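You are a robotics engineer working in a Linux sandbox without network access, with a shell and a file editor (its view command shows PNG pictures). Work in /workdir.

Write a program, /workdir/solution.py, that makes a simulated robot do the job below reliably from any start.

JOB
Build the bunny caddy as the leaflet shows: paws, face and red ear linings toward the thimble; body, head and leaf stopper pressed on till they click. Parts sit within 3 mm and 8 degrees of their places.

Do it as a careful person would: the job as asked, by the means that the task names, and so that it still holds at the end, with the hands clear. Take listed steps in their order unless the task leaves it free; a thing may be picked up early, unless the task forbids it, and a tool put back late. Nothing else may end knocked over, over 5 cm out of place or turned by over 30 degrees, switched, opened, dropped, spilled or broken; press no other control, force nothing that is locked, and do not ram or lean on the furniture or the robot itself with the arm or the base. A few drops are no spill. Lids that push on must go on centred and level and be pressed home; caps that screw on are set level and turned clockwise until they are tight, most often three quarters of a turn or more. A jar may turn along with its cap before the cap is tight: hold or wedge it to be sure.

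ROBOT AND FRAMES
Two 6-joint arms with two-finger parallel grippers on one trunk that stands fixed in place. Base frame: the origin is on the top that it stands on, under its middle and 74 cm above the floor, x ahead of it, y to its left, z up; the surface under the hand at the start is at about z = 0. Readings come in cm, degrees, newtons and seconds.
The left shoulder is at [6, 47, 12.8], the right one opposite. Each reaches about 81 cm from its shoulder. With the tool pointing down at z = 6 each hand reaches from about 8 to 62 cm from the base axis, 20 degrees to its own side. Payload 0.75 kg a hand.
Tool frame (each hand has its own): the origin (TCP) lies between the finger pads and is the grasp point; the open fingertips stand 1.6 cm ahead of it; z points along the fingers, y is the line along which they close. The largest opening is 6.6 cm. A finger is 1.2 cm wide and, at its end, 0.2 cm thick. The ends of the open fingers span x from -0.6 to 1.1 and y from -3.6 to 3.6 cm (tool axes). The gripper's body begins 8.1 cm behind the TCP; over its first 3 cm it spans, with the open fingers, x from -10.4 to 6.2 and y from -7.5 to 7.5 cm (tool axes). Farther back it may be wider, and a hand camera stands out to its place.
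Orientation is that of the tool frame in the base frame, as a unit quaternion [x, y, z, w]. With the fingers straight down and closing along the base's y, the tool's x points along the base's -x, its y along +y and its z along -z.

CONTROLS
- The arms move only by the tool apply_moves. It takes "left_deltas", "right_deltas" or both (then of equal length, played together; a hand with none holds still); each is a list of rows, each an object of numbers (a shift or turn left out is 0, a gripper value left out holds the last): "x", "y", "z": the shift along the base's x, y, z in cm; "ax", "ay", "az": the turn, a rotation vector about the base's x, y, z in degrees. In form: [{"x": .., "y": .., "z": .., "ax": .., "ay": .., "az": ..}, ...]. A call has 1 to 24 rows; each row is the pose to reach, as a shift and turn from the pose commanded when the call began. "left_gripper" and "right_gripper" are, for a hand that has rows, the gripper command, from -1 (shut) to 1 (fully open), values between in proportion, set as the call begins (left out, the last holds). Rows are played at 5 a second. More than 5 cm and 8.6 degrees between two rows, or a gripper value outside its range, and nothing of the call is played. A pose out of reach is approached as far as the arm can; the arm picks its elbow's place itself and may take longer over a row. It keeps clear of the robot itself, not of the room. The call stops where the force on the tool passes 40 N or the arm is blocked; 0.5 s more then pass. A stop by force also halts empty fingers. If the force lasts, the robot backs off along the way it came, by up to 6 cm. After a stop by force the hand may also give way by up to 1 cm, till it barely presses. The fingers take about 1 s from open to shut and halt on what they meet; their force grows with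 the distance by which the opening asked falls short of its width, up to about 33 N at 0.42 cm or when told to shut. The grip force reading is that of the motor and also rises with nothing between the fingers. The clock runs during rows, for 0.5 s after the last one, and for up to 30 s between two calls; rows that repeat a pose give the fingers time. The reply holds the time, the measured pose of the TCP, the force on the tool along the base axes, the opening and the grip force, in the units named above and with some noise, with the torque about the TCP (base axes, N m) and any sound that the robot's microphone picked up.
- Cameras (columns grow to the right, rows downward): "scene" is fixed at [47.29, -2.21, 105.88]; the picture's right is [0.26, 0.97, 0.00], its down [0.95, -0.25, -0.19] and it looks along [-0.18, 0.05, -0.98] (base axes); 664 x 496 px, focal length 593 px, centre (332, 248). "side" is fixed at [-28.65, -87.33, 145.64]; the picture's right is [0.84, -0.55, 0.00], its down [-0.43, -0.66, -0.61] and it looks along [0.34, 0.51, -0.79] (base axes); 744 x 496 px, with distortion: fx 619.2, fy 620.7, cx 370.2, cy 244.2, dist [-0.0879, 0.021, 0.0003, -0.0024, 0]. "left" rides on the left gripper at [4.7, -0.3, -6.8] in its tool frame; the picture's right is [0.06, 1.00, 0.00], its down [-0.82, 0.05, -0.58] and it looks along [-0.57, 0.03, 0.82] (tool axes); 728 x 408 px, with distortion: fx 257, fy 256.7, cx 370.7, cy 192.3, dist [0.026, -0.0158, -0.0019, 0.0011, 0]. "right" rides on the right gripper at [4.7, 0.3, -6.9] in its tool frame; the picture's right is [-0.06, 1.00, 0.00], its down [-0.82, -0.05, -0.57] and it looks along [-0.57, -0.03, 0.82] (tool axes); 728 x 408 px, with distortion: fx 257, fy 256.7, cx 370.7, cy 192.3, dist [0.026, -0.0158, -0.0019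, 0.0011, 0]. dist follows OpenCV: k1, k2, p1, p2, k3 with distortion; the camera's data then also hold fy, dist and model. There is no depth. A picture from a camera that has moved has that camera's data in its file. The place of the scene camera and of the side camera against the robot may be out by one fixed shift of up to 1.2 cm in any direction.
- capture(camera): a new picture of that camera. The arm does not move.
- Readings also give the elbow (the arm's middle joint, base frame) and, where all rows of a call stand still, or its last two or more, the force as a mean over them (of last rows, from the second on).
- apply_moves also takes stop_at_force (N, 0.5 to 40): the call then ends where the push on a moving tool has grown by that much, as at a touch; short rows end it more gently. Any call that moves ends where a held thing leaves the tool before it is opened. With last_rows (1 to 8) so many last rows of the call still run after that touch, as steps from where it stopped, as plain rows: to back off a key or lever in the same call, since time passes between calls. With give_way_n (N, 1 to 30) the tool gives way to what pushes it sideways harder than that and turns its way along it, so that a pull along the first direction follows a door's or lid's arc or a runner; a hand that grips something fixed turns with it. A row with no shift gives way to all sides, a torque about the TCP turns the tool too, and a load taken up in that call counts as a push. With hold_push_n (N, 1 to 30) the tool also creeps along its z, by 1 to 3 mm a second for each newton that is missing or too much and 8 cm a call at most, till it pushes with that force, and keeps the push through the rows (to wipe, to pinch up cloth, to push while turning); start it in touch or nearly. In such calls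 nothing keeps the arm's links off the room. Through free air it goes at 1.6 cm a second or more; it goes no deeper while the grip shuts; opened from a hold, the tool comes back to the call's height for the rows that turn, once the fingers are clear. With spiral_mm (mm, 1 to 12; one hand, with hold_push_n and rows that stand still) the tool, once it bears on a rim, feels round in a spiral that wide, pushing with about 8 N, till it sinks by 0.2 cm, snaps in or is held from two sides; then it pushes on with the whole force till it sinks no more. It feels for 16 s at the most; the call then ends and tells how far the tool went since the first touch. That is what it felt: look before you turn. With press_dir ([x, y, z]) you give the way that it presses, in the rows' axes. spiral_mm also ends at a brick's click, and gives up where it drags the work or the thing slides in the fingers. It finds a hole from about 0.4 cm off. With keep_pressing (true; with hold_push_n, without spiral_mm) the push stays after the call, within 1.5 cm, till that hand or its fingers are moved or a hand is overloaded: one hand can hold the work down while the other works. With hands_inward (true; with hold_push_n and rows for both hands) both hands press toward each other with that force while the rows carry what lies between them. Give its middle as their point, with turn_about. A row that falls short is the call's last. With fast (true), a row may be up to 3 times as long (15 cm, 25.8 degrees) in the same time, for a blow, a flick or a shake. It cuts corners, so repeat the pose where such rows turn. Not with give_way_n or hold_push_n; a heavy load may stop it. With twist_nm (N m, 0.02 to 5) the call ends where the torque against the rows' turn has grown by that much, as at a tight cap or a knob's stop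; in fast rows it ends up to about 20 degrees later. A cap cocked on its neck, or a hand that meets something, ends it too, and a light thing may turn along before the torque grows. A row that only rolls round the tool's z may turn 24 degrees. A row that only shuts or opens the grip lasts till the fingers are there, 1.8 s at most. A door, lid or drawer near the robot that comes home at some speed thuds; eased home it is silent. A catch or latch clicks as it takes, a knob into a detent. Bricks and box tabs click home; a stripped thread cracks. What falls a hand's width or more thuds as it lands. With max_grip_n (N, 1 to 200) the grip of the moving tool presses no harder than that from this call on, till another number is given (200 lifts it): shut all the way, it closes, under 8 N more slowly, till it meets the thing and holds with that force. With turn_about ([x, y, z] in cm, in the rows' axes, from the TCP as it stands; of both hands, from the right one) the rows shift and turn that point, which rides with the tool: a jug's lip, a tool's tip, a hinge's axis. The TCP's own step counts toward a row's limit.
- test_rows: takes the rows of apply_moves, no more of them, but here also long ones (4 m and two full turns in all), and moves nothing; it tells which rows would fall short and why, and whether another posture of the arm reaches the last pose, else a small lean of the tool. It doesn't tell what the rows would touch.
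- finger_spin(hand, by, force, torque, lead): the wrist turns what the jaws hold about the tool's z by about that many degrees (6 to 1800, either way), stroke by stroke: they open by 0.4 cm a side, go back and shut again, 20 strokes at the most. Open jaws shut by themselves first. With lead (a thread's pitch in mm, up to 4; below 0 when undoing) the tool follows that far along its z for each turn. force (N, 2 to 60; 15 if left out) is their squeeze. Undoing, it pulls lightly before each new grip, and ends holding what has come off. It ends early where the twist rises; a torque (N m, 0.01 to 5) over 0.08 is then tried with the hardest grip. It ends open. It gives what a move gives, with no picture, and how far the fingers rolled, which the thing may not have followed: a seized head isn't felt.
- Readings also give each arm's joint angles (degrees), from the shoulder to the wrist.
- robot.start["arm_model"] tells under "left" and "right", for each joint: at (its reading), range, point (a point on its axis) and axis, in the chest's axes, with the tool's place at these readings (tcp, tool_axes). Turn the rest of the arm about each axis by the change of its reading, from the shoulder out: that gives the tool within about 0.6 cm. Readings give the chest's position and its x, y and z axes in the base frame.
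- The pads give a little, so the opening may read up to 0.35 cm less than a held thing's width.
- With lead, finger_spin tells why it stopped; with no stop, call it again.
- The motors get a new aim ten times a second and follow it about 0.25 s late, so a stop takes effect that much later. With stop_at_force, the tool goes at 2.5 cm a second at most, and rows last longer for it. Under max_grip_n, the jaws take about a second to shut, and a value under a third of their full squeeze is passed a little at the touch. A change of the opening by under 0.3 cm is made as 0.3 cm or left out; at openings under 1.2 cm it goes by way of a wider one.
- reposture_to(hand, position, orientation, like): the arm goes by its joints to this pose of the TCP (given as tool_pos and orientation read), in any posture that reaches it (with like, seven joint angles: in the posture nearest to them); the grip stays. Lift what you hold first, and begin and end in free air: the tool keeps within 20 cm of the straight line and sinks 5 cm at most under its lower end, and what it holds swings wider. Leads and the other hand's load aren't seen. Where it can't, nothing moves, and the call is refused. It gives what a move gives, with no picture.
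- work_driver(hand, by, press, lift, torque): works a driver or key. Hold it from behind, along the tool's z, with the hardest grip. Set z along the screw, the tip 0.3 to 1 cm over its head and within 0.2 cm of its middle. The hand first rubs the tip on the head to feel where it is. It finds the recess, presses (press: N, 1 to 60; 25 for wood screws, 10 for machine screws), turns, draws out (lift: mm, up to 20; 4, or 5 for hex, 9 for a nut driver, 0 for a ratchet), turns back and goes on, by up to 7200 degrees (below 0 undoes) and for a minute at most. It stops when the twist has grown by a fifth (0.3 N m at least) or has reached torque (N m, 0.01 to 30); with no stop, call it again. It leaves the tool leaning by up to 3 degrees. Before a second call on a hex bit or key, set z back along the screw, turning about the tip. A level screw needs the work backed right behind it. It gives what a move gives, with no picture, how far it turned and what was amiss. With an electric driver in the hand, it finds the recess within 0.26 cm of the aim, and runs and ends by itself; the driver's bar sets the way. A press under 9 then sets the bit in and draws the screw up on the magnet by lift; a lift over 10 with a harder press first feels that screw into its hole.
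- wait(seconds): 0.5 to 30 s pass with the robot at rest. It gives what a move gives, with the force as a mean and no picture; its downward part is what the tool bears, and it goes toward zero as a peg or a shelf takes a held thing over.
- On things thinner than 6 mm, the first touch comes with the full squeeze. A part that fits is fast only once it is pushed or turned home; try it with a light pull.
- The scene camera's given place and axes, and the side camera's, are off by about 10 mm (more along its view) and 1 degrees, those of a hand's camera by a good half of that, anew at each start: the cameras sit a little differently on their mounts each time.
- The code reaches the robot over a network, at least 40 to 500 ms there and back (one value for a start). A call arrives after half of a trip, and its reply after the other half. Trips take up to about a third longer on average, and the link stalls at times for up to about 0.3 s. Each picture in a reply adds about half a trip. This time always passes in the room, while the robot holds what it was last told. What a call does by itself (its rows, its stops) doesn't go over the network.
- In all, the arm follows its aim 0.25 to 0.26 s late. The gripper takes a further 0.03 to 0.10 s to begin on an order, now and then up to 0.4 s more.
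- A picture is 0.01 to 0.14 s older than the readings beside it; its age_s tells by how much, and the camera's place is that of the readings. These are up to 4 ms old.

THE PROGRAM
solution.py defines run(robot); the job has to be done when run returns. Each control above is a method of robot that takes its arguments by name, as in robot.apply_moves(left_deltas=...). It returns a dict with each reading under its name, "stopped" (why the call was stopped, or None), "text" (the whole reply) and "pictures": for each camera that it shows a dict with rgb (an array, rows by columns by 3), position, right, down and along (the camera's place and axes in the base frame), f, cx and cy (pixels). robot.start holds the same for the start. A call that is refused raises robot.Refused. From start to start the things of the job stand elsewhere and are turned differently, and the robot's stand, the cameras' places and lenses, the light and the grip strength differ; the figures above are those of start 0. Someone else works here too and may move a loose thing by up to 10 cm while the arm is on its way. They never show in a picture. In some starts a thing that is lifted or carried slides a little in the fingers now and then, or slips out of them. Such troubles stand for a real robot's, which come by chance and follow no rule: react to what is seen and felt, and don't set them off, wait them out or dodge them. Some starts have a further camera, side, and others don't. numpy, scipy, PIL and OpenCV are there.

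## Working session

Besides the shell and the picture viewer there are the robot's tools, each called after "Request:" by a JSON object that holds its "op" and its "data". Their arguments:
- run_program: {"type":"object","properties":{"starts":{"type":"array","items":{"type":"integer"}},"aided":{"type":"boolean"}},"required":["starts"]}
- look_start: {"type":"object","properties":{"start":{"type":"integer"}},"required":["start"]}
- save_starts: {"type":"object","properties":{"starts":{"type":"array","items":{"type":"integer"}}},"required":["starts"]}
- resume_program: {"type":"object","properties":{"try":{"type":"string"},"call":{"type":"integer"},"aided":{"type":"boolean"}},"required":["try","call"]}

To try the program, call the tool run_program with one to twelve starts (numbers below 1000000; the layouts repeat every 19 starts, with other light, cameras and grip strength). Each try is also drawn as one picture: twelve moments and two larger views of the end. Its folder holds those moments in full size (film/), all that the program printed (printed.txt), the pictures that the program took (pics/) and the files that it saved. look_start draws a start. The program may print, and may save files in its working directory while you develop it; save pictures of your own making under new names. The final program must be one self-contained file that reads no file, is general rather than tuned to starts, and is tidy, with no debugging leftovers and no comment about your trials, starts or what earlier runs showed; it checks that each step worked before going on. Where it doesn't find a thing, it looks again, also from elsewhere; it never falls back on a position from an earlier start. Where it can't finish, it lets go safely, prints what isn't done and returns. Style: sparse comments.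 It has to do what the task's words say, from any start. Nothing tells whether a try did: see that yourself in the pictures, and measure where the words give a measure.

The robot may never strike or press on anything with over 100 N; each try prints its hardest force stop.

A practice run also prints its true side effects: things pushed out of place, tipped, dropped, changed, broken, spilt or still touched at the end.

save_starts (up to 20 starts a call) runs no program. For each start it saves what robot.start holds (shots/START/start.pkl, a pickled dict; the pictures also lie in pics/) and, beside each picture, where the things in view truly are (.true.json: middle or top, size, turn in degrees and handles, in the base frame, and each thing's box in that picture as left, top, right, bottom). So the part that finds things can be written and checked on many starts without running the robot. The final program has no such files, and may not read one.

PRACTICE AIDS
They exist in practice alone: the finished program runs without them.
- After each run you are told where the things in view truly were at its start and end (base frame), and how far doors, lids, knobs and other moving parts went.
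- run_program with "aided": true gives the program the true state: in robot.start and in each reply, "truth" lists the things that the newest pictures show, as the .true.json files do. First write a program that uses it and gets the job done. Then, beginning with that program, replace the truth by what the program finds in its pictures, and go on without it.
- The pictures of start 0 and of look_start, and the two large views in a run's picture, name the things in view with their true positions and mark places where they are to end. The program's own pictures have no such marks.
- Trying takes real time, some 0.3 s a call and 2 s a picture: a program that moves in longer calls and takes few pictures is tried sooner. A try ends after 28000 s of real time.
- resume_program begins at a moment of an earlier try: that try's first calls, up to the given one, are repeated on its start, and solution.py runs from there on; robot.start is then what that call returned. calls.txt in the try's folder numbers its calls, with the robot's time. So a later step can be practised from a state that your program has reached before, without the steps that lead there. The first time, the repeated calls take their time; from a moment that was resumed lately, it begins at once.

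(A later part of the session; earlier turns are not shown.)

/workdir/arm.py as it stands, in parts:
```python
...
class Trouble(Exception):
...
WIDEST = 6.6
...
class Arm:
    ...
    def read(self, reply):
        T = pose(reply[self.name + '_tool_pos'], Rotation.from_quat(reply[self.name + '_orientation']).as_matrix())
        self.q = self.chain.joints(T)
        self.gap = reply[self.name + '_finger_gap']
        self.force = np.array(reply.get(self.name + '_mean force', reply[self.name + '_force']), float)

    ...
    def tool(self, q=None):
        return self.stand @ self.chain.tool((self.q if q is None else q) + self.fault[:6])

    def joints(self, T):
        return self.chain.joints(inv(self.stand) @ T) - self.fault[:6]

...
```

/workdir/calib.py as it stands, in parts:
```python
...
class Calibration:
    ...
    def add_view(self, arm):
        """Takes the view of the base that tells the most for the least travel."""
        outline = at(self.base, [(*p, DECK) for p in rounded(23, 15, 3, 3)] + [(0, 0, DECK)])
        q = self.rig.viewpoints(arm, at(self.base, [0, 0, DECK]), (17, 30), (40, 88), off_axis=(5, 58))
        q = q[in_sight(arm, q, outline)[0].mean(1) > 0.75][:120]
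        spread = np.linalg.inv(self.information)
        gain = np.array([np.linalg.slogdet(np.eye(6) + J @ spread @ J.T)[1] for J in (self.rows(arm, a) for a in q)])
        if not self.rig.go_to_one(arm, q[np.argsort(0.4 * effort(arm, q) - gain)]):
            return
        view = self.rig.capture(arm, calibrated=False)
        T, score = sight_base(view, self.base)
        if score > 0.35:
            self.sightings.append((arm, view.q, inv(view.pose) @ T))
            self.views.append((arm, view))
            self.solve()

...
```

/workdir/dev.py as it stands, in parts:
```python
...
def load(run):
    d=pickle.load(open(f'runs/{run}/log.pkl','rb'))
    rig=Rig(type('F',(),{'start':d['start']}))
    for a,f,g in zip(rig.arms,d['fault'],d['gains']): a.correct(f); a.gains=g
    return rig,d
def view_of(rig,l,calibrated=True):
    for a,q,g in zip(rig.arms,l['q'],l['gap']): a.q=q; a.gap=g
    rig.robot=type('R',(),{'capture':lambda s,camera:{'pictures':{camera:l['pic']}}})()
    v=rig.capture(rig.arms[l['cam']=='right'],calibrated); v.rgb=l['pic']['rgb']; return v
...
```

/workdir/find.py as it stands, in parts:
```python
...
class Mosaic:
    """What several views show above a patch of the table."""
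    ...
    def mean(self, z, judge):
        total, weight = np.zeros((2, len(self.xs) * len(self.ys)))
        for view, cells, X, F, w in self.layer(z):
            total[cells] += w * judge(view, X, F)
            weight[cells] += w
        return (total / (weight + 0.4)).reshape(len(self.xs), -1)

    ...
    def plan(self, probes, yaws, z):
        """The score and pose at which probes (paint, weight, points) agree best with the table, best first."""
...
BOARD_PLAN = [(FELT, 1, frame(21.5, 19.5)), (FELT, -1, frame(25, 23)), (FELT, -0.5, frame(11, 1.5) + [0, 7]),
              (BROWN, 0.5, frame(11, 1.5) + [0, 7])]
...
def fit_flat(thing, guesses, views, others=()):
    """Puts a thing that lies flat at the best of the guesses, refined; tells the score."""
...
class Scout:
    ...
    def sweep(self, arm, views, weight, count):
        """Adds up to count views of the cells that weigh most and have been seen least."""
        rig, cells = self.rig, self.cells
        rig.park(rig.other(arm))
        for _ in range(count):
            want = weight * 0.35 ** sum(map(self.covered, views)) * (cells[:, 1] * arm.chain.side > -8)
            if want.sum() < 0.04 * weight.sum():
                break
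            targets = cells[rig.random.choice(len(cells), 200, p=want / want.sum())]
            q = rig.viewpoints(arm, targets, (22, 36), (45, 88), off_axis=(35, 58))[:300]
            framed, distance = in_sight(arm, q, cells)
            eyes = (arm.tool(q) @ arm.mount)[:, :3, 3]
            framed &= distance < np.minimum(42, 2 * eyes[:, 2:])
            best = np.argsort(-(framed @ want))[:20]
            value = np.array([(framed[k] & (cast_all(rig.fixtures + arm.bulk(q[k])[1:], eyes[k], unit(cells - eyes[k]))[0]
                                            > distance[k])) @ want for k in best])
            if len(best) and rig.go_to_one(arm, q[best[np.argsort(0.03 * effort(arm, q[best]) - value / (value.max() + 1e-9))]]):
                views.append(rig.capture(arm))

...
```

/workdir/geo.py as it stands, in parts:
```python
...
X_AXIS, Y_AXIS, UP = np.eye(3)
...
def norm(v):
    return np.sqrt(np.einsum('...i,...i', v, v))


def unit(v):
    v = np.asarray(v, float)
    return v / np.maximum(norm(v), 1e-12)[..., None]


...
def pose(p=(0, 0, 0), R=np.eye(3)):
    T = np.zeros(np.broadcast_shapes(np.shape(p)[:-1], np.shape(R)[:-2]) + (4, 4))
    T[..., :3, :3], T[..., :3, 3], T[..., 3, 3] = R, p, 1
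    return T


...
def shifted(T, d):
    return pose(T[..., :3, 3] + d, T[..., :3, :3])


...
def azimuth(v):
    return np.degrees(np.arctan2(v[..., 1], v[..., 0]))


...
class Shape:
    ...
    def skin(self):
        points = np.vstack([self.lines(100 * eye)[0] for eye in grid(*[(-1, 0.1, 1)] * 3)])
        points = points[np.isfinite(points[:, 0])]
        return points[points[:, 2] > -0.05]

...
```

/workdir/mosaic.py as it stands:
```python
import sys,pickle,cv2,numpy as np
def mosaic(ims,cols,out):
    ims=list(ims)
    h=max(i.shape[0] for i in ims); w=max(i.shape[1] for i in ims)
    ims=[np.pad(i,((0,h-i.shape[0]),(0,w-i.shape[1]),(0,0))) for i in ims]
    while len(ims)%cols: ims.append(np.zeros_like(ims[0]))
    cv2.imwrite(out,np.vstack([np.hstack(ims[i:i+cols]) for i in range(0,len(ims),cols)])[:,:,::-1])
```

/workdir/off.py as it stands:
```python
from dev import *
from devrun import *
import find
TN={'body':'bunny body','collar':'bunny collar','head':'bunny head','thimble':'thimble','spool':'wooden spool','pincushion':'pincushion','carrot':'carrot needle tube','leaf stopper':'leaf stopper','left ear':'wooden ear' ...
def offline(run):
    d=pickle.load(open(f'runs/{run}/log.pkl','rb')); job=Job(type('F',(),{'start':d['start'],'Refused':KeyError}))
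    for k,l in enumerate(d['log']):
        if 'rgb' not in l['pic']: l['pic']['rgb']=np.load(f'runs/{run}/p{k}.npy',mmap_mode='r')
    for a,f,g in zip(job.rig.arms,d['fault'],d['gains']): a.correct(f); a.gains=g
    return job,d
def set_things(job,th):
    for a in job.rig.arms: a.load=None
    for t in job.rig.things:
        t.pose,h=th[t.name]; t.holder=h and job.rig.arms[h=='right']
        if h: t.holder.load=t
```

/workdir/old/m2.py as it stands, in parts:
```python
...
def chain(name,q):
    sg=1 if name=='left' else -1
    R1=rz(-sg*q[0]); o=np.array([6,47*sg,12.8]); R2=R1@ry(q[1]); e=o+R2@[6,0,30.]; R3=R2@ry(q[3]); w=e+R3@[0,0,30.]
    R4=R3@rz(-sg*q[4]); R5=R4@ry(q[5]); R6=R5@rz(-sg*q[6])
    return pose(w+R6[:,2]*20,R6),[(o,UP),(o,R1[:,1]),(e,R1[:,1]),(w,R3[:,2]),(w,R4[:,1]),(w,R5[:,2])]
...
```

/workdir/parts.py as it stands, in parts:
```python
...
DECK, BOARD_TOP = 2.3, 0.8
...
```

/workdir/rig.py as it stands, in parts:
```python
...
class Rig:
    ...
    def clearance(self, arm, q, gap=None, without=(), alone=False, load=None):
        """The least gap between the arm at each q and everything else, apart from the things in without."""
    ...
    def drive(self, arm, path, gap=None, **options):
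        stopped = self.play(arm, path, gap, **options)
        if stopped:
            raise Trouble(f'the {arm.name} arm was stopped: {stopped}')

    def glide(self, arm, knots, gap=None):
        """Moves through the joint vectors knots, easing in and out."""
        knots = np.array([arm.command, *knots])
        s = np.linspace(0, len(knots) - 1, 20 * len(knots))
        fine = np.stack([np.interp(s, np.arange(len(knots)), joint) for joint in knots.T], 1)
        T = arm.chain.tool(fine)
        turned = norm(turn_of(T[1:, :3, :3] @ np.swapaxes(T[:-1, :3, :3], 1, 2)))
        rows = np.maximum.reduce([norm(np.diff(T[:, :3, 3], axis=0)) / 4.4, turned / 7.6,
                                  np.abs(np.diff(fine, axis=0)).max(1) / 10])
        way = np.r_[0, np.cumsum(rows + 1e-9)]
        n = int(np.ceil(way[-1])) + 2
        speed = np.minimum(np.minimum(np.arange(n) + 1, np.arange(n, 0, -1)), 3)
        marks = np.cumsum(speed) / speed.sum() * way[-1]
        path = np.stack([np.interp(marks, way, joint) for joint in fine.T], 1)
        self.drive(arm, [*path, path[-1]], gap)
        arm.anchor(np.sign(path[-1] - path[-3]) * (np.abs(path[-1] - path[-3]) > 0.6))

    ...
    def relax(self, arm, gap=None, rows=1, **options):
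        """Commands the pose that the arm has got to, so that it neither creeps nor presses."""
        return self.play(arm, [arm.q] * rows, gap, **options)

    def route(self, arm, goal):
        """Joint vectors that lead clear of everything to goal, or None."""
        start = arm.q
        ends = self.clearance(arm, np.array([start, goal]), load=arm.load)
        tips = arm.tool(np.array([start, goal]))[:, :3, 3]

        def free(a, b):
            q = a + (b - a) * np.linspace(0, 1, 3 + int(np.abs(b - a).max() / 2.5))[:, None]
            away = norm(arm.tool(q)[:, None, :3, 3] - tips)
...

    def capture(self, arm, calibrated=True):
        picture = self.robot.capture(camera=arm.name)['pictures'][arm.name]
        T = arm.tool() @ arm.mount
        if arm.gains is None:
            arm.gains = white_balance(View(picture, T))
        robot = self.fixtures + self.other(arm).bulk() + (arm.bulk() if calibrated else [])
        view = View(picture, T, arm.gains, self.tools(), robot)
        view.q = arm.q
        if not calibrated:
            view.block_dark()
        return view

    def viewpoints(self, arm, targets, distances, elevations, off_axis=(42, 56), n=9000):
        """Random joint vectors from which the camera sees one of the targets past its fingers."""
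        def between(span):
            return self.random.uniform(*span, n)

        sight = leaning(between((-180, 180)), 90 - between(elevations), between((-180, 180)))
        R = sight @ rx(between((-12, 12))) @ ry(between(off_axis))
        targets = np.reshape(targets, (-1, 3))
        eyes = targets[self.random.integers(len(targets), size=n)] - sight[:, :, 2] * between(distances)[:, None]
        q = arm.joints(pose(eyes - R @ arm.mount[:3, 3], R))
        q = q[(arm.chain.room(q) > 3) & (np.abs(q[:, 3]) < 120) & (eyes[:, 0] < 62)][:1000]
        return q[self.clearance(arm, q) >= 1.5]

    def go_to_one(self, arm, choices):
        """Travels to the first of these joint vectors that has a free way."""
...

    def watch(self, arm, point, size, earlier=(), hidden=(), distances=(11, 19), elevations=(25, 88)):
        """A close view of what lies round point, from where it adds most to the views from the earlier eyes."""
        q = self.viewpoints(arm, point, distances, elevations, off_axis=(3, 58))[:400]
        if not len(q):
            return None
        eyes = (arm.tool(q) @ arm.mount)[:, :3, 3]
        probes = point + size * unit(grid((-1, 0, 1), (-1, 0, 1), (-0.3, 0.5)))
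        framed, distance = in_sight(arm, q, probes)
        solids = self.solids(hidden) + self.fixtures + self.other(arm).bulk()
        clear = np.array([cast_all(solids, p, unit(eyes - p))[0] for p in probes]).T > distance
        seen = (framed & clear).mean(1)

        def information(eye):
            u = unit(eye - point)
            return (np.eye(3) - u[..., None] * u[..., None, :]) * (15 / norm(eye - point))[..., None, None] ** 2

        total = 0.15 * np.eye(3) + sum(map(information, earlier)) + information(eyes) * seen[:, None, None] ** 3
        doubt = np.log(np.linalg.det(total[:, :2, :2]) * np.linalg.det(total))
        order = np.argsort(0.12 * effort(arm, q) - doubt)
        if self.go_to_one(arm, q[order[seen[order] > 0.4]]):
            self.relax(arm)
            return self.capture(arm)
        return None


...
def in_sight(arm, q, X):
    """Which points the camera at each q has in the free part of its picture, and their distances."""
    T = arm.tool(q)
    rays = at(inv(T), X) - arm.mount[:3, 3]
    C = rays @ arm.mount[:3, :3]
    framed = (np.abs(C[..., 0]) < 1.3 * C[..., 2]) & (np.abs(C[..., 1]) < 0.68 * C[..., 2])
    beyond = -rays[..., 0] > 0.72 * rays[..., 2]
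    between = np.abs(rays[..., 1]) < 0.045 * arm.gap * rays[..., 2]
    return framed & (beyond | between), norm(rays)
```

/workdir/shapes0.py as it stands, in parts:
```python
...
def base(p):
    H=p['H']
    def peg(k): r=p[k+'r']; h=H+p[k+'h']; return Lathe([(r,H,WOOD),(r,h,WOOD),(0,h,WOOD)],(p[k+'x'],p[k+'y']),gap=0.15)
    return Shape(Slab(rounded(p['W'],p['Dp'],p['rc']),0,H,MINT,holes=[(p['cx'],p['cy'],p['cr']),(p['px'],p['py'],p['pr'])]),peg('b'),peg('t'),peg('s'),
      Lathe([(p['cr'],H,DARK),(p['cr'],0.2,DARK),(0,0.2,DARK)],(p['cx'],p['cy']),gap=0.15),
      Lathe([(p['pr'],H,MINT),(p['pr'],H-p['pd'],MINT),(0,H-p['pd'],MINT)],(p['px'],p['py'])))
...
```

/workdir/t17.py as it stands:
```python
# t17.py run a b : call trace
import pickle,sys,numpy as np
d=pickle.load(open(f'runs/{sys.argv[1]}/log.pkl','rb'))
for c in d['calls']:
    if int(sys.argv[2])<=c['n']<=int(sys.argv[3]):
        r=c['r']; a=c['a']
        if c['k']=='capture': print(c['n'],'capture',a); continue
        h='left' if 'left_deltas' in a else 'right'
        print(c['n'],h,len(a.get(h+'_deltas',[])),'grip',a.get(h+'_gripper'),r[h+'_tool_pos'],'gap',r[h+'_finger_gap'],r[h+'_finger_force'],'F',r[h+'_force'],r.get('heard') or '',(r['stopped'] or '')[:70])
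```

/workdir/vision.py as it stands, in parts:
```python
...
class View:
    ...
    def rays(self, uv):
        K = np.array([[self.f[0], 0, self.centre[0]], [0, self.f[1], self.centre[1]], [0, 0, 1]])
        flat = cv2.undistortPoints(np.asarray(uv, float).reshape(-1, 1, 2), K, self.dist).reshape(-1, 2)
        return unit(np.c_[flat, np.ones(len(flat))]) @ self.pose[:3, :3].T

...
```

View /workdir/view/a.png

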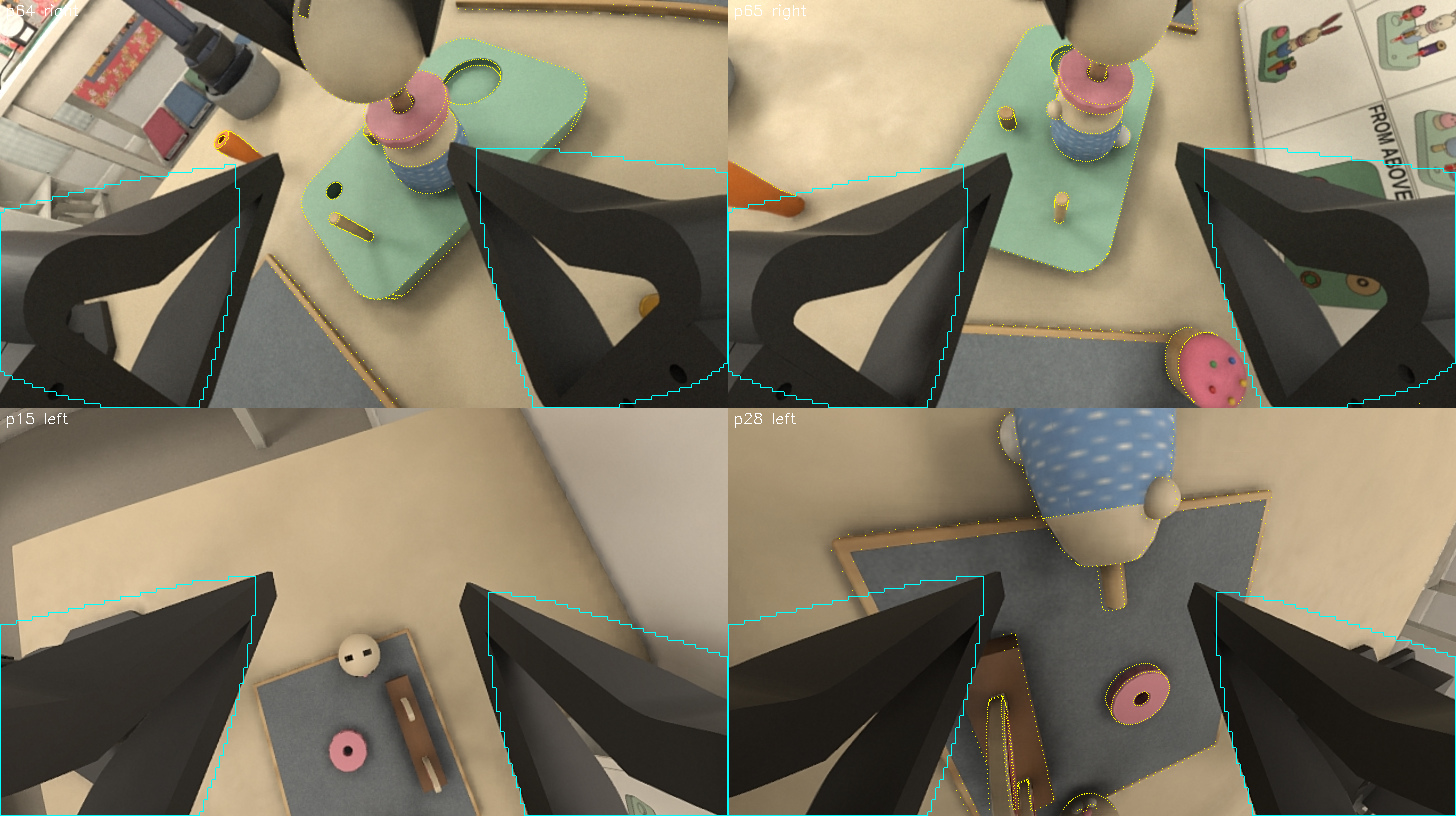

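```bash
cd /workdir && python t17.py 017_start2 155 165; grep -n "^def \|^class \|    def " geo.py; sed -n '/^class Shape/,$p' geo.py; cat t4.py dev.py | head -70
```

```text
155 left 3 grip 1.0 [32.05, -0.49, 4.94] gap 6.6 0.0 F [2.8, -12.7, -0.1]  
156 left 9 grip None [29.65, -1.12, 7.7] gap 6.6 0.0 F [-0.3, 1.6, -6.5]  
157 capture {'camera': 'left'}
158 capture {'camera': 'right'}
159 right 20 grip None [24.25, -39.72, 26.93] gap 6.6 0.1 F [7.8, 4.7, 5.4]  
160 left 20 grip -1.0 [27.19, -7.78, 13.05] gap 0.0 25.2 F [-6.0, 21.0, -4.2]  
161 left 18 grip -1.0 [33.18, -0.15, 16.57] gap 0.0 25.0 F [-4.8, 9.1, -2.6]  
162 left 8 grip None [33.13, -0.03, 12.17] gap 0.0 25.0 F [11.0, -20.1, 9.7]  
163 left 3 grip None [33.07, 0.22, 12.2] gap 0.0 25.1 F [12.6, -21.7, 4.2]  
164 left 3 grip None [33.05, 0.23, 12.64] gap 0.0 25.3 F [9.3, -15.3, 0.3]  
165 left 3 grip None [33.22, -0.01, 12.9] gap 0.0 25.6 F [13.6, -21.8, 5.2]  
16:def norm(v):
20:def unit(v):
25:def turn(vector):
29:def turn_of(R):
33:def spin(axis, degrees):
44:def rx(a):
48:def ry(a):
52:def rz(a):
56:def leaning(toward, tilt, roll=0):
61:def pose(p=(0, 0, 0), R=np.eye(3)):
67:def inv(T):
72:def at(T, points):
78:def nudged(T, step):
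83:def shifted(T, d):
87:def offset(A, B):
92:def angle(a, b):
96:def swing(a, b):
104:def azimuth(v):
108:def wrap(a):
112:def grid(*axes):
123:def spaced(length, gap):
128:class Lathe:
131:    def __init__(self, rows, centre=(0, 0), gap=0.18):
155:    def lines(self, eye):
167:    def cast(self, eye, D):
185:    def distance(self, P):
197:class Ball:
200:    def __init__(self, centre, radii, paint, slots=(), floor=None, gap=0.2):
216:    def lines(self, eye):
226:    def cast(self, eye, D):
238:    def distance(self, P):
242:class Hull:
245:    def __init__(self, corners, paint=NONE, holes=()):
253:    def lines(self, eye):
256:    def cast(self, eye, D):
266:    def distance(self, P):
270:class Slab(Hull):
273:    def __init__(self, outline, low, high, paint, frame=np.eye(4), holes=(), gap=0.3):
284:class Shape:
285:    def __init__(self, *pieces):
292:    def lines(self, eye):
297:    def cast(self, eye, D):
311:    def distance(self, P):
315:    def skin(self):
321:    def cloud(self):
326:    def beads(self):
334:def cast_all(solids, eye, D):
348:def gaps(solids, centres, radii, within=2.0):
361:def rounded(w, h, r, n=8):
367:def oblong(w, h, x=0, y=0):
class Shape:
    def __init__(self, *pieces):
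        self.pieces = pieces
        self.boxes = np.array([piece.box for piece in pieces])
        self.low, self.high = self.boxes[:, 0].min(0), self.boxes[:, 1].max(0)
        self.middle, self.half = (self.low + self.high) / 2, (self.high - self.low) / 2
        self.radius = norm(self.half)

    def lines(self, eye):
        with np.errstate(all='ignore'):
            points, ways = zip(*(piece.lines(eye) for piece in self.pieces))
        return np.vstack(points), np.vstack(ways)

    def cast(self, eye, D):
        """Depth, paint and normal along the unit rays D."""
        depth, paint, normal = np.full(len(D), np.inf), np.full(len(D), NONE), np.zeros((len(D), 3))
        middles = self.boxes.mean(1) - eye
        passes = (middles @ D.T) ** 2 > (norm(middles) ** 2 - norm(np.diff(self.boxes, axis=1)[:, 0]) ** 2 / 4)[:, None]
        for piece, near in zip(self.pieces, passes):
            if near.any():
                with np.errstate(all='ignore'):
                    t, p, n = piece.cast(eye, D[near])
                first = t < depth[near]
                i = np.flatnonzero(near)[first]
                depth[i], paint[i], normal[i] = t[first], p[first], n[first]
        return depth, paint, normal

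    def distance(self, P):
        return np.min([piece.distance(P) for piece in self.pieces], 0)

    @cached_property
    def skin(self):
        points = np.vstack([self.lines(100 * eye)[0] for eye in grid(*[(-1, 0.1, 1)] * 3)])
        points = points[np.isfinite(points[:, 0])]
        return points[points[:, 2] > -0.05]

    @cached_property
    def cloud(self):
        """The corners of its convex hull."""
        return self.skin[ConvexHull(self.skin, qhull_options='QJ').vertices]

    @cached_property
    def beads(self):
        """Centres and radii of spheres along its axis that together contain it."""
        centres = UP * self.high[2] * spaced(1.6 * self.half[2], self.half[0])[:, None]
        distances = norm(self.skin[:, None] - centres)
        nearest = distances.argmin(1)[:, None] == np.arange(len(centres))
        return centres, (distances * nearest).max(0)


def cast_all(solids, eye, D):
    """Depth, paint and normal of the nearest of the (shape, pose) solids along the unit rays D from eye."""
    depth, paint, normal = np.full(len(D), np.inf), np.full(len(D), NONE), np.zeros((len(D), 3))
    for shape, T in solids:
        middle = at(T, shape.middle) - eye
        near = np.flatnonzero(np.maximum(D @ middle, 0) ** 2 > middle @ middle - shape.radius ** 2)
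        if len(near):
            t, p, n = shape.cast((eye - T[:3, 3]) @ T[:3, :3], D[near] @ T[:3, :3])
            first = t < depth[near]
            i = near[first]
            depth[i], paint[i], normal[i] = t[first], p[first], n[first] @ T[:3, :3].T
    return depth, paint, normal


def gaps(solids, centres, radii, within=2.0):
    """The gap from each sphere to the nearest of the solids, where that is under within."""
    P, r = centres.reshape(-1, 3), np.broadcast_to(radii, centres.shape[:-1]).ravel()
    best = np.full(len(P), float(within))
    for shape, T in solids:
        local = (P - at(T, shape.middle)) @ T[:3, :3]
        near = np.flatnonzero(np.abs(local[:, 0]) - r < shape.half[0] + within)
        near = near[(np.abs(local[near]) - r[near, None] < shape.half + within).all(1)]
        if len(near):
            best[near] = np.minimum(best[near], shape.distance(local[near] + shape.middle) - r[near])
    return best.reshape(centres.shape[:-1])


def rounded(w, h, r, n=8):
    return [(sx * (w / 2 - r) + r * np.cos(a), sy * (h / 2 - r) + r * np.sin(a))
            for k, (sx, sy) in enumerate(((1, 1), (-1, 1), (-1, -1), (1, -1)))
            for a in np.linspace(k * np.pi / 2, (k + 1) * np.pi / 2, n)]


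def oblong(w, h, x=0, y=0):
    return [(x + sx * w / 2, y + sy * h / 2) for sx, sy in ((1, 1), (-1, 1), (-1, -1), (1, -1))]
from dev import *
from devrun import *
O=pickle.load(open('t2.pkl','rb'))
for run in O:
    rig,d=load(run); job=Job(type('F',(),{'start':d['start']})); 
    for a,f in zip(job.rig.arms,d['fault']): a.correct(f); a.q=a.command=a.home
    sc=job.scout; N={t.name:t for t in job.rig.things}; N['stopper']=N['leaf stopper']
    for n,T,b in O[run]: N[n if n!='board' else 'bunny board' if b else 'notions board'].pose=T
    sc.spot_parts(job.parts[3:5],sc.views)
    print(run,[*sc.spots(job.parts[0])])
    for p in job.parts:
        t0=time.time(); g=Grips(job.rig,p); t1=time.time()
        try:
            m=plan(g,job.grounded(p),sc.spots(p)); print(' ',p.name,m.arm.name,m.seating,round(m.score,1),angle(m.pick[:3,2],-UP).round(),angle(m.place[:3,2],-UP).round(),g.height[m.kind],g.cost[m.kind].round(2),g.width[m.kind],round(t1-t0,1),round(time.time()-t1,1))
        except Trouble as e: print(' ',e,time.time()-t1)
        p.pose=p.goal
# offline helpers
from calib import *
import pickle, json, time, glob, sys
from mosaic import mosaic
np.set_printoptions(precision=2,suppress=True,linewidth=200)
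def load(run):
    d=pickle.load(open(f'runs/{run}/log.pkl','rb'))
    rig=Rig(type('F',(),{'start':d['start']}))
    for a,f,g in zip(rig.arms,d['fault'],d['gains']): a.correct(f); a.gains=g
    return rig,d
def view_of(rig,l,calibrated=True):
    for a,q,g in zip(rig.arms,l['q'],l['gap']): a.q=q; a.gap=g
    rig.robot=type('R',(),{'capture':lambda s,camera:{'pictures':{camera:l['pic']}}})()
    v=rig.capture(rig.arms[l['cam']=='right'],calibrated); v.rgb=l['pic']['rgb']; return v
def draw(v,solids,scale=1,box=None,mask=False,rot=True):
    im=v.rgb.copy()
    if mask: im[...,2]=np.where(cv2.resize(v.blocked,im.shape[1::-1],interpolation=0)<900,160,im[...,2])
    x0,y0,x1,y1=box if box is not None else (0,0,im.shape[1],im.shape[0])
    im=np.pad(im,((900,900),(900,900),(0,0)))[y0+900:y1+900,x0+900:x1+900]
    im=cv2.resize(im,None,fx=scale,fy=scale,interpolation=cv2.INTER_CUBIC)
    for k,(sh,T) in enumerate(solids):
        for p in (Edges(v,sh,T,solids[:k]+solids[k+1:]).pixels-[x0,y0]+0.5)*scale-0.5: cv2.circle(im,tuple(int(round(a*16)) for a in p),8,(255,255,0),-1,cv2.LINE_AA,4)
    return im[::-1,::-1] if rot else im
def crop(v,solids,c,r,size=400):
    p=np.clip(v.pixels(c),0,728).astype(int); r=int(min(400,r*257/max(1,(c-v.eye)@v.pose[:3,2])))+2
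    return cv2.resize(draw(v,solids,size/2/r,(p[0]-r,p[1]-r,p[0]+r,p[1]+r)),(size,size))
def truth(d,name,k=-1):
    for l in d['log'][::k]:
        t=[t for t in l['truth'] if t['name']==name]
        if t: return t
def to_mine(d):
    t=truth(d,'caddy base')[0]; return d['base']@inv(pose([*t['centre'][:2],0],rz(t['yaw'])))
def ortho(views,T,xs,ys):
    X=at(T,grid(xs,ys,[0])); A=[]
    for v in views:
        uv=v.pixels(X).astype('f4').reshape(len(xs),len(ys),2); c=cv2.remap(v.rgb,uv,None,cv2.INTER_LINEAR).astype('f4')
        c[~(v.shows(X)&(norm(X-v.eye)<45)).reshape(len(xs),len(ys))]=np.nan; A.append(c)
    return np.nan_to_num(np.nanmedian(A,0)).astype('u1')
def refit(G,build,par,free,rounds=(6,4,3,2,2),give=(1,1,1,5,5,5),wprior=2.):
    "G: list of [views,T,others]"
    p0=np.array([par[k] for k in free]); q=p0.copy(); mk=lambda q: build({**par,**dict(zip(free,q))}); ng=len(G); N=6*ng+len(q)
    for R in rounds:
        sh=mk(q); S=[]; data=[]
        for j in range(len(q)):
            for h in(2e-4,-2e-4):
                qq=q.copy(); qq[j]+=h; s2=mk(qq)
                if len(s2.lines(np.ones(3)*19)[0])==len(sh.lines(np.ones(3)*19)[0]): break
            S.append((s2,h))
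        for g,(vs,T,oth) in enumerate(G):
            for v in vs:
                E=Edges(v,sh,T,oth)
                if len(E.points)<5: continue
                d,w=E.seek(v,R); X=E.points; e=at(inv(T),v.eye); P0=sh.lines(e)[0]
                gw=np.stack([((v.pixels(X+1e-3*a)-E.pixels)*E.normal).sum(1)/1e-3 for a in np.eye(3)],1)
```

```bash
cd /workdir && cp -r /workdir/*.py /tmp/ 2>/dev/null; mkdir -p bak/w5 && cp *.py bak/w5/ && python - <<'E'
import re
s=open('rig.py').read()
a=s.index('    def route(self'); b=s.index('    def capture(self')
s=s[:a]+'''    def route(self, arm, goal, tries=40, margin=1.5):
        """Joint vectors that lead clear of everything to goal, or None; two trees grow from the ends till they meet."""
        start = arm.q
        ends, tools = self.clearance(arm, np.array([start, goal]), load=arm.load), arm.tool(np.array([start, goal]))

        def toward(a, b):
            q = a + (b - a) * np.linspace(0, 1, 3 + int(np.abs(b - a).max() / 2.5))[:, None]
            away = norm(arm.tool(q)[:, None, :3, 3] - tools[:, :3, 3])
            free = self.clearance(arm, q, load=arm.load) >= np.minimum(margin, (ends - 0.15 + 0.15 * away).min(1))
            return b if free.all() else q[max(free.argmin() - 1, 0)]

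        def length(a, b):
            return norm((a - b) * [1, 1, 1, 0.4, 0.4, 0.2])

        def grow(tree, via):
            nearest = min(tree, key=lambda way: length(way[-1], via))
            for way in [tree[0]] + [nearest] * (nearest is not tree[0]):
                tree.append(way + [toward(way[-1], via)])
                if tree[-1][-1] is via:
                    return tree[-1]
            return None

        def shortened(knots):
            far = next((k for k in range(len(knots) - 1, 1, -1) if toward(knots[0], knots[k]) is knots[k]), 1)
            return [knots[far]] + (shortened(knots[far:]) if far < len(knots) - 1 else [])

        if toward(start, goal) is goal:
            return [goal]
        backed = [arm.joints(shifted(T @ pose(-UP * back), rise * (UP + 0.5 * unit(arm.chain.shoulder - T[:3, 3]))))
                  for T in tools for back, rise in ((0, 5), (0, 10), (0, 16), (5, 0), (8, 5))]
        n = 3 * tries
        vias = start + (goal - start) * self.random.uniform(0, 1, (n, 1)) + self.random.normal(
            [0, -12, -8, 0, 0, 0], [15, 15, 18, 25, 25, 25], (n, 6))
        vias = np.vstack([*backed, arm.home, vias])
        vias = vias[self.clearance(arm, vias, load=arm.load) >= margin][:tries]
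        trees = [[start]], [[goal]]
        for via in vias[np.argsort(length(vias, start) + length(vias, goal))]:
            out, back = (grow(tree, via) for tree in trees)
            if out and back:
                return shortened(out + back[-2::-1])
        return None

    def travel(self, arm, goal):
        knots = self.route(arm, goal) or self.route(arm, goal, 200) or self.route(arm, goal, 200, 0.8)
        if knots is None:
            raise Trouble(f'no free way for the {arm.name} arm')
        self.glide(arm, knots)

    def park(self, arm):
        """Takes the arm home, the other one first if that is in its way, and opens an empty hand there."""
        if np.abs(arm.q - arm.home).max() > 3:
            knots, other = self.route(arm, arm.home, 120), self.other(arm)
            if knots is None and np.abs(other.q - other.home).max() > 3:
                self.go_to_one(other, [other.home])
            self.glide(arm, knots) if knots else self.travel(arm, arm.home)
        if arm.load is None and arm.gap < WIDEST - 0.5:
            self.relax(arm, WIDEST, rows=4)

    def narrow(self, arm, gap):
        """Closes the empty hand to gap, at home if something may stand between the fingers here."""
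        if self.clearance(arm, np.tile(arm.q, (8, 1)), np.linspace(gap, arm.gap, 8)).min() < 0.8:
            self.park(arm)
        if gap < arm.gap - 0.3:
            self.relax(arm, gap, rows=4)

'''+s[b:]
s=s.replace('''    def glide(self, arm, knots, gap=None):''','''    def glide(self, arm, knots):''').replace('self.drive(arm, [*path, path[-1]], gap)','self.drive(arm, [*path, path[-1]])')
s=s.replace('''    def viewpoints(self, arm, targets, distances, elevations, off_axis=(42, 56), n=9000):
        """Random joint vectors from which the camera sees one of the targets past its fingers."""''','''    def viewpoints(self, arm, targets, distances, elevations, off_axis=(8, 52), n=9000):
        """Random joint vectors from which the camera has one of the targets that far off the tool's axis."""''')
a=s.index('    def watch(self'); b=s.index('        framed, distance = in_sight(arm, q, probes)')
s=s[:a]+'''    def watch(self, arm, probes, earlier=(), hidden=(), distances=(11, 19), elevations=(25, 88)):
        """A close view of the points probes, from where it adds most to the views from the earlier eyes."""
        point = probes.mean(0)
        q = self.viewpoints(arm, point, distances, elevations)[:500]
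        if not len(q):
            return None
        eyes = (arm.tool(q) @ arm.mount)[:, :3, 3]
'''+s[b:]
s=s.replace("order[seen[order] > 0.4]","order[seen[order] > max(0.25, 0.7 * seen.max())]")
a=s.index('    beyond = -rays')
s=s[:a]+'''    past_tips = C[..., 1] < -0.21 * C[..., 2]
    between_fingers = np.abs(rays[..., 1]) < 0.044 * arm.gap * norm(rays)
    return framed & (past_tips | between_fingers), norm(rays)
'''
open('rig.py','w').write(s)

s=open('geo.py').read()
s=s.replace('''    @cached_property
    def beads(self):''','''    @cached_property
    def probes(self):
        """A few points spread over it."""
        points = self.skin[:1]
        while len(points) < 14:
            points = np.vstack([points, self.skin[norm(self.skin[:, None] - points).min(1).argmax()]])
        return points

    @cached_property
    def beads(self):''')
open('geo.py','w').write(s)

s=open('calib.py').read()
s=s.replace("(17, 30), (40, 88), off_axis=(5, 58))","(17, 30), (40, 88))")
open('calib.py','w').write(s)
s=open('find.py').read()
s=s.replace("(22, 36), (45, 88), off_axis=(35, 58))","(22, 36), (45, 88))")
open('find.py','w').write(s)
E
cat > t18.py <<'E'
from off import *
job,d=offline('017_start6'); rig=job.rig
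for k in (38,187,200):
    l=d['log'][k]; view_of(rig,l); set_things(job,d['log'][k+1]['things'] if k!=187 else l['things'])
    if k==38: job.parts[0].pose=job.parts[0].goal
    a=rig.arms[1]
    for i in range(4):
        t0=time.time(); r=rig.route(a,a.home,120); print(k,rig.clearance(a,a.q).round(2),r and len(r),round(time.time()-t0,2),r and sum(np.abs(np.diff([a.q]+r,axis=0)).max(1)).round())
E
OMP_NUM_THREADS=1 python t18.py
```

```text
38 2.0 None 1.1 None
38 2.0 3 0.71 153.0
38 2.0 None 0.89 None
38 2.0 None 0.95 None
187 1.67 2 0.19 99.0
187 1.67 2 0.13 99.0
187 1.67 2 0.21 99.0
187 1.67 2 0.1 99.0
200 1.79 3 0.22 141.0
200 1.79 None 0.77 None
200 1.79 None 0.99 None
200 1.79 None 1.03 None
```

```bash
cd /workdir && cat > t19.py <<'E'
from off import *
for s in (0,2,3,4,5,6):
    run=f'017_start{s}'; job,d=offline(run); rig=job.rig; sc=job.scout
    L=[l for l in d['log'] if l['tag']==''][1:]; views=[view_of(rig,dict(l)) for l in L]
    sc.base.pose=pickle.load(open(f'runs/{run}/ck.pkl','rb'))['ck']['survey']['things']['base'][0]
    G=Mosaic(views).plan(BOARD_PLAN,np.arange(0,360,4),BOARD_TOP)[:3]
    tr={t['name']:t for l in L for t in l['truth']}
    print(s,[(tr[n]['centre'],tr[n]['yaw']) for n in tr if 'board' in n and 'parts' in n or 'notions' in n],tr['carrot needle tube']['centre'])
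    for T in G:
        print('   ',T[:2,3],azimuth(T[:3,0]).round(),[round(fit_flat(b,[T],views,[sc.base]),2) for b in sc.boards])
E
OMP_NUM_THREADS=1 python t19.py
```

```text
0 [([36.7, 24.1, 1.1], -86.0), ([36.0, -31.6, 1.2], -92.0)] [20.8, -34.9, 1.1]
    [36. 24.] -88.0 [np.float64(0.63), np.float64(0.45)]
    [ 35.5 -31.5] -92.0 [np.float64(0.49), np.float64(0.66)]
    [50.  25.5] 96.0 [np.float64(0.28), np.float64(0.17)]
2 [([34.8, 30.3, 1.1], -89.0), ([33.6, -26.5, 1.2], -90.0)] [13.4, -7.7, 3.2]
    [34.5 30.5] -88.0 [np.float64(0.59), np.float64(0.44)]
    [ 34.  -26.5] -88.0 [np.float64(0.35), np.float64(0.52)]
    [ 47. -27.] 88.0 [np.float64(0.18), np.float64(0.29)]
3 [([33.9, 32.7, 1.1], -103.0), ([29.9, -25.5, 1.2], -85.0)] [56.8, -26.1, 3.2]
    [33.5 32.5] -104.0 [np.float64(0.49), np.float64(0.39)]
    [ 29.5 -25.5] -84.0 [np.float64(0.51), np.float64(0.64)]
    [47. 29.] 72.0 [np.float64(0.26), np.float64(0.15)]
4 [([33.6, 33.1, 1.1], -83.0), ([31.1, -29.5, 1.2], -103.0)] [43.9, -10.2, 3.2]
    [33.5 33. ] -84.0 [np.float64(0.73), np.float64(0.51)]
    [ 31.  -29.5] -104.0 [np.float64(0.46), np.float64(0.65)]
    [48.  34.5] 96.0 [np.float64(0.26), np.float64(0.13)]
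5 [([30.8, 32.5, 1.1], -96.0), ([29.9, -29.6, 1.2], -95.0)] [20.4, -36.2, 4.0]
    [31.  32.5] -96.0 [np.float64(0.72), np.float64(0.49)]
    [ 30.5 -29.5] -96.0 [np.float64(0.46), np.float64(0.68)]
    [45.  31.5] 84.0 [np.float64(0.29), np.float64(0.16)]
6 [([31.7, 27.7, 1.1], -92.0), ([33.6, -28.0, 1.2], -92.0)] [13.3, -11.7, 3.2]
    [32.  27.5] -92.0 [np.float64(0.58), np.float64(0.41)]
    [ 33.5 -28. ] -92.0 [np.float64(0.45), np.float64(0.6)]
    [46.  27.5] 92.0 [np.float64(0.21), np.float64(0.13)]
```

```bash
cd /workdir && python - <<'E'
s=open('rig.py').read()
a=s.index('        n = 3 * tries'); b=s.index('        vias = np.vstack([*backed')
s=s[:a]+'''        share, stray = self.random.uniform([[[-0.2]], [[0.3]]], 1.2, (2, 3 * tries, 1))
        vias = start + (goal - start) * share.clip(0, 1) + stray * self.random.normal(
            [0, -10, -6, 0, 0, 0], [15, 15, 18, 30, 30, 35], (3 * tries, 6))
'''+s[b:]
s=s.replace('''        for via in vias[np.argsort(length(vias, start) + length(vias, goal))]:''','''        vias[:40] = vias[np.argsort(length(vias[:40], start) + length(vias[:40], goal))]
        for via in vias:''')
open('rig.py','w').write(s)
E
cat > t18.py <<'E'
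from off import *
job,d=offline('017_start6'); rig=job.rig
for k in (38,200):
    l=d['log'][k]; view_of(rig,l); set_things(job,d['log'][k+1]['things'] if k!=187 else l['things'])
    if k==38: job.parts[0].pose=job.parts[0].goal
    for a in rig.arms:
      print(a.q,a.tool()[:3,3],a.tool()[:3,2])
      for m in (1.5,.8):
        o=[]
        for i in range(6):
            t0=time.time(); r=rig.route(a,a.home,120,m); o.append((r and len(r),round(time.time()-t0,1),r and int(sum(np.abs(np.diff([a.q]+r,axis=0)).max(1)))))
        print(k,a.name,m,rig.clearance(a,a.q).round(2),o)
E
OMP_NUM_THREADS=1 python t18.py
```

```text
[-56.53  37.04  62.62   0.57  78.42 -38.11] [35.3   2.61  8.19] [ 0.03 -0.03 -1.  ]
38 left 1.5 0.79 [(2, 0.1, 68), (2, 0.0, 68), (2, 0.1, 68), (2, 0.1, 68), (2, 0.1, 68), (2, 0.1, 68)]
38 left 0.8 0.79 [(2, 0.1, 68), (2, 0.1, 68), (2, 0.1, 68), (2, 0.1, 68), (2, 0.1, 68), (2, 0.1, 68)]
[ 83.43  33.63  86.45 -61.34  67.11 -57.97] [27.8   0.74  8.48] [ 0.83  0.03 -0.56]
38 right 1.5 2.0 [(4, 0.5, 172), (None, 1.2, None), (3, 0.8, 126), (None, 1.0, None), (None, 0.9, None), (4, 0.5, 159)]
38 right 0.8 2.0 [(2, 0.5, 93), (3, 1.0, 147), (3, 0.2, 113), (2, 0.5, 168), (3, 0.8, 182), (2, 0.5, 126)]
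[-57.89  39.65  46.14   2.54  95.77 143.53] [34.82  2.25 14.37] [ 0.02  0.04 -1.  ]
200 left 1.5 0.94 [(1, 0.0, 144), (1, 0.0, 144), (1, 0.0, 144), (1, 0.0, 144), (1, 0.0, 144), (1, 0.0, 144)]
200 left 0.8 0.94 [(1, 0.0, 144), (1, 0.0, 144), (1, 0.0, 144), (1, 0.0, 144), (1, 0.0, 144), (1, 0.0, 144)]
[ 85.58  52.75  46.71 -62.51 103.34 -99.14] [27.05  2.52 13.85] [ 0.85 -0.37 -0.38]
200 right 1.5 1.79 [(None, 1.0, None), (None, 1.0, None), (None, 1.1, None), (None, 0.7, None), (None, 0.9, None), (None, 0.9, None)]
200 right 0.8 1.79 [(None, 1.1, None), (None, 1.2, None), (None, 1.1, None), (None, 1.2, None), (None, 1.3, None), (None, 1.1, None)]
```

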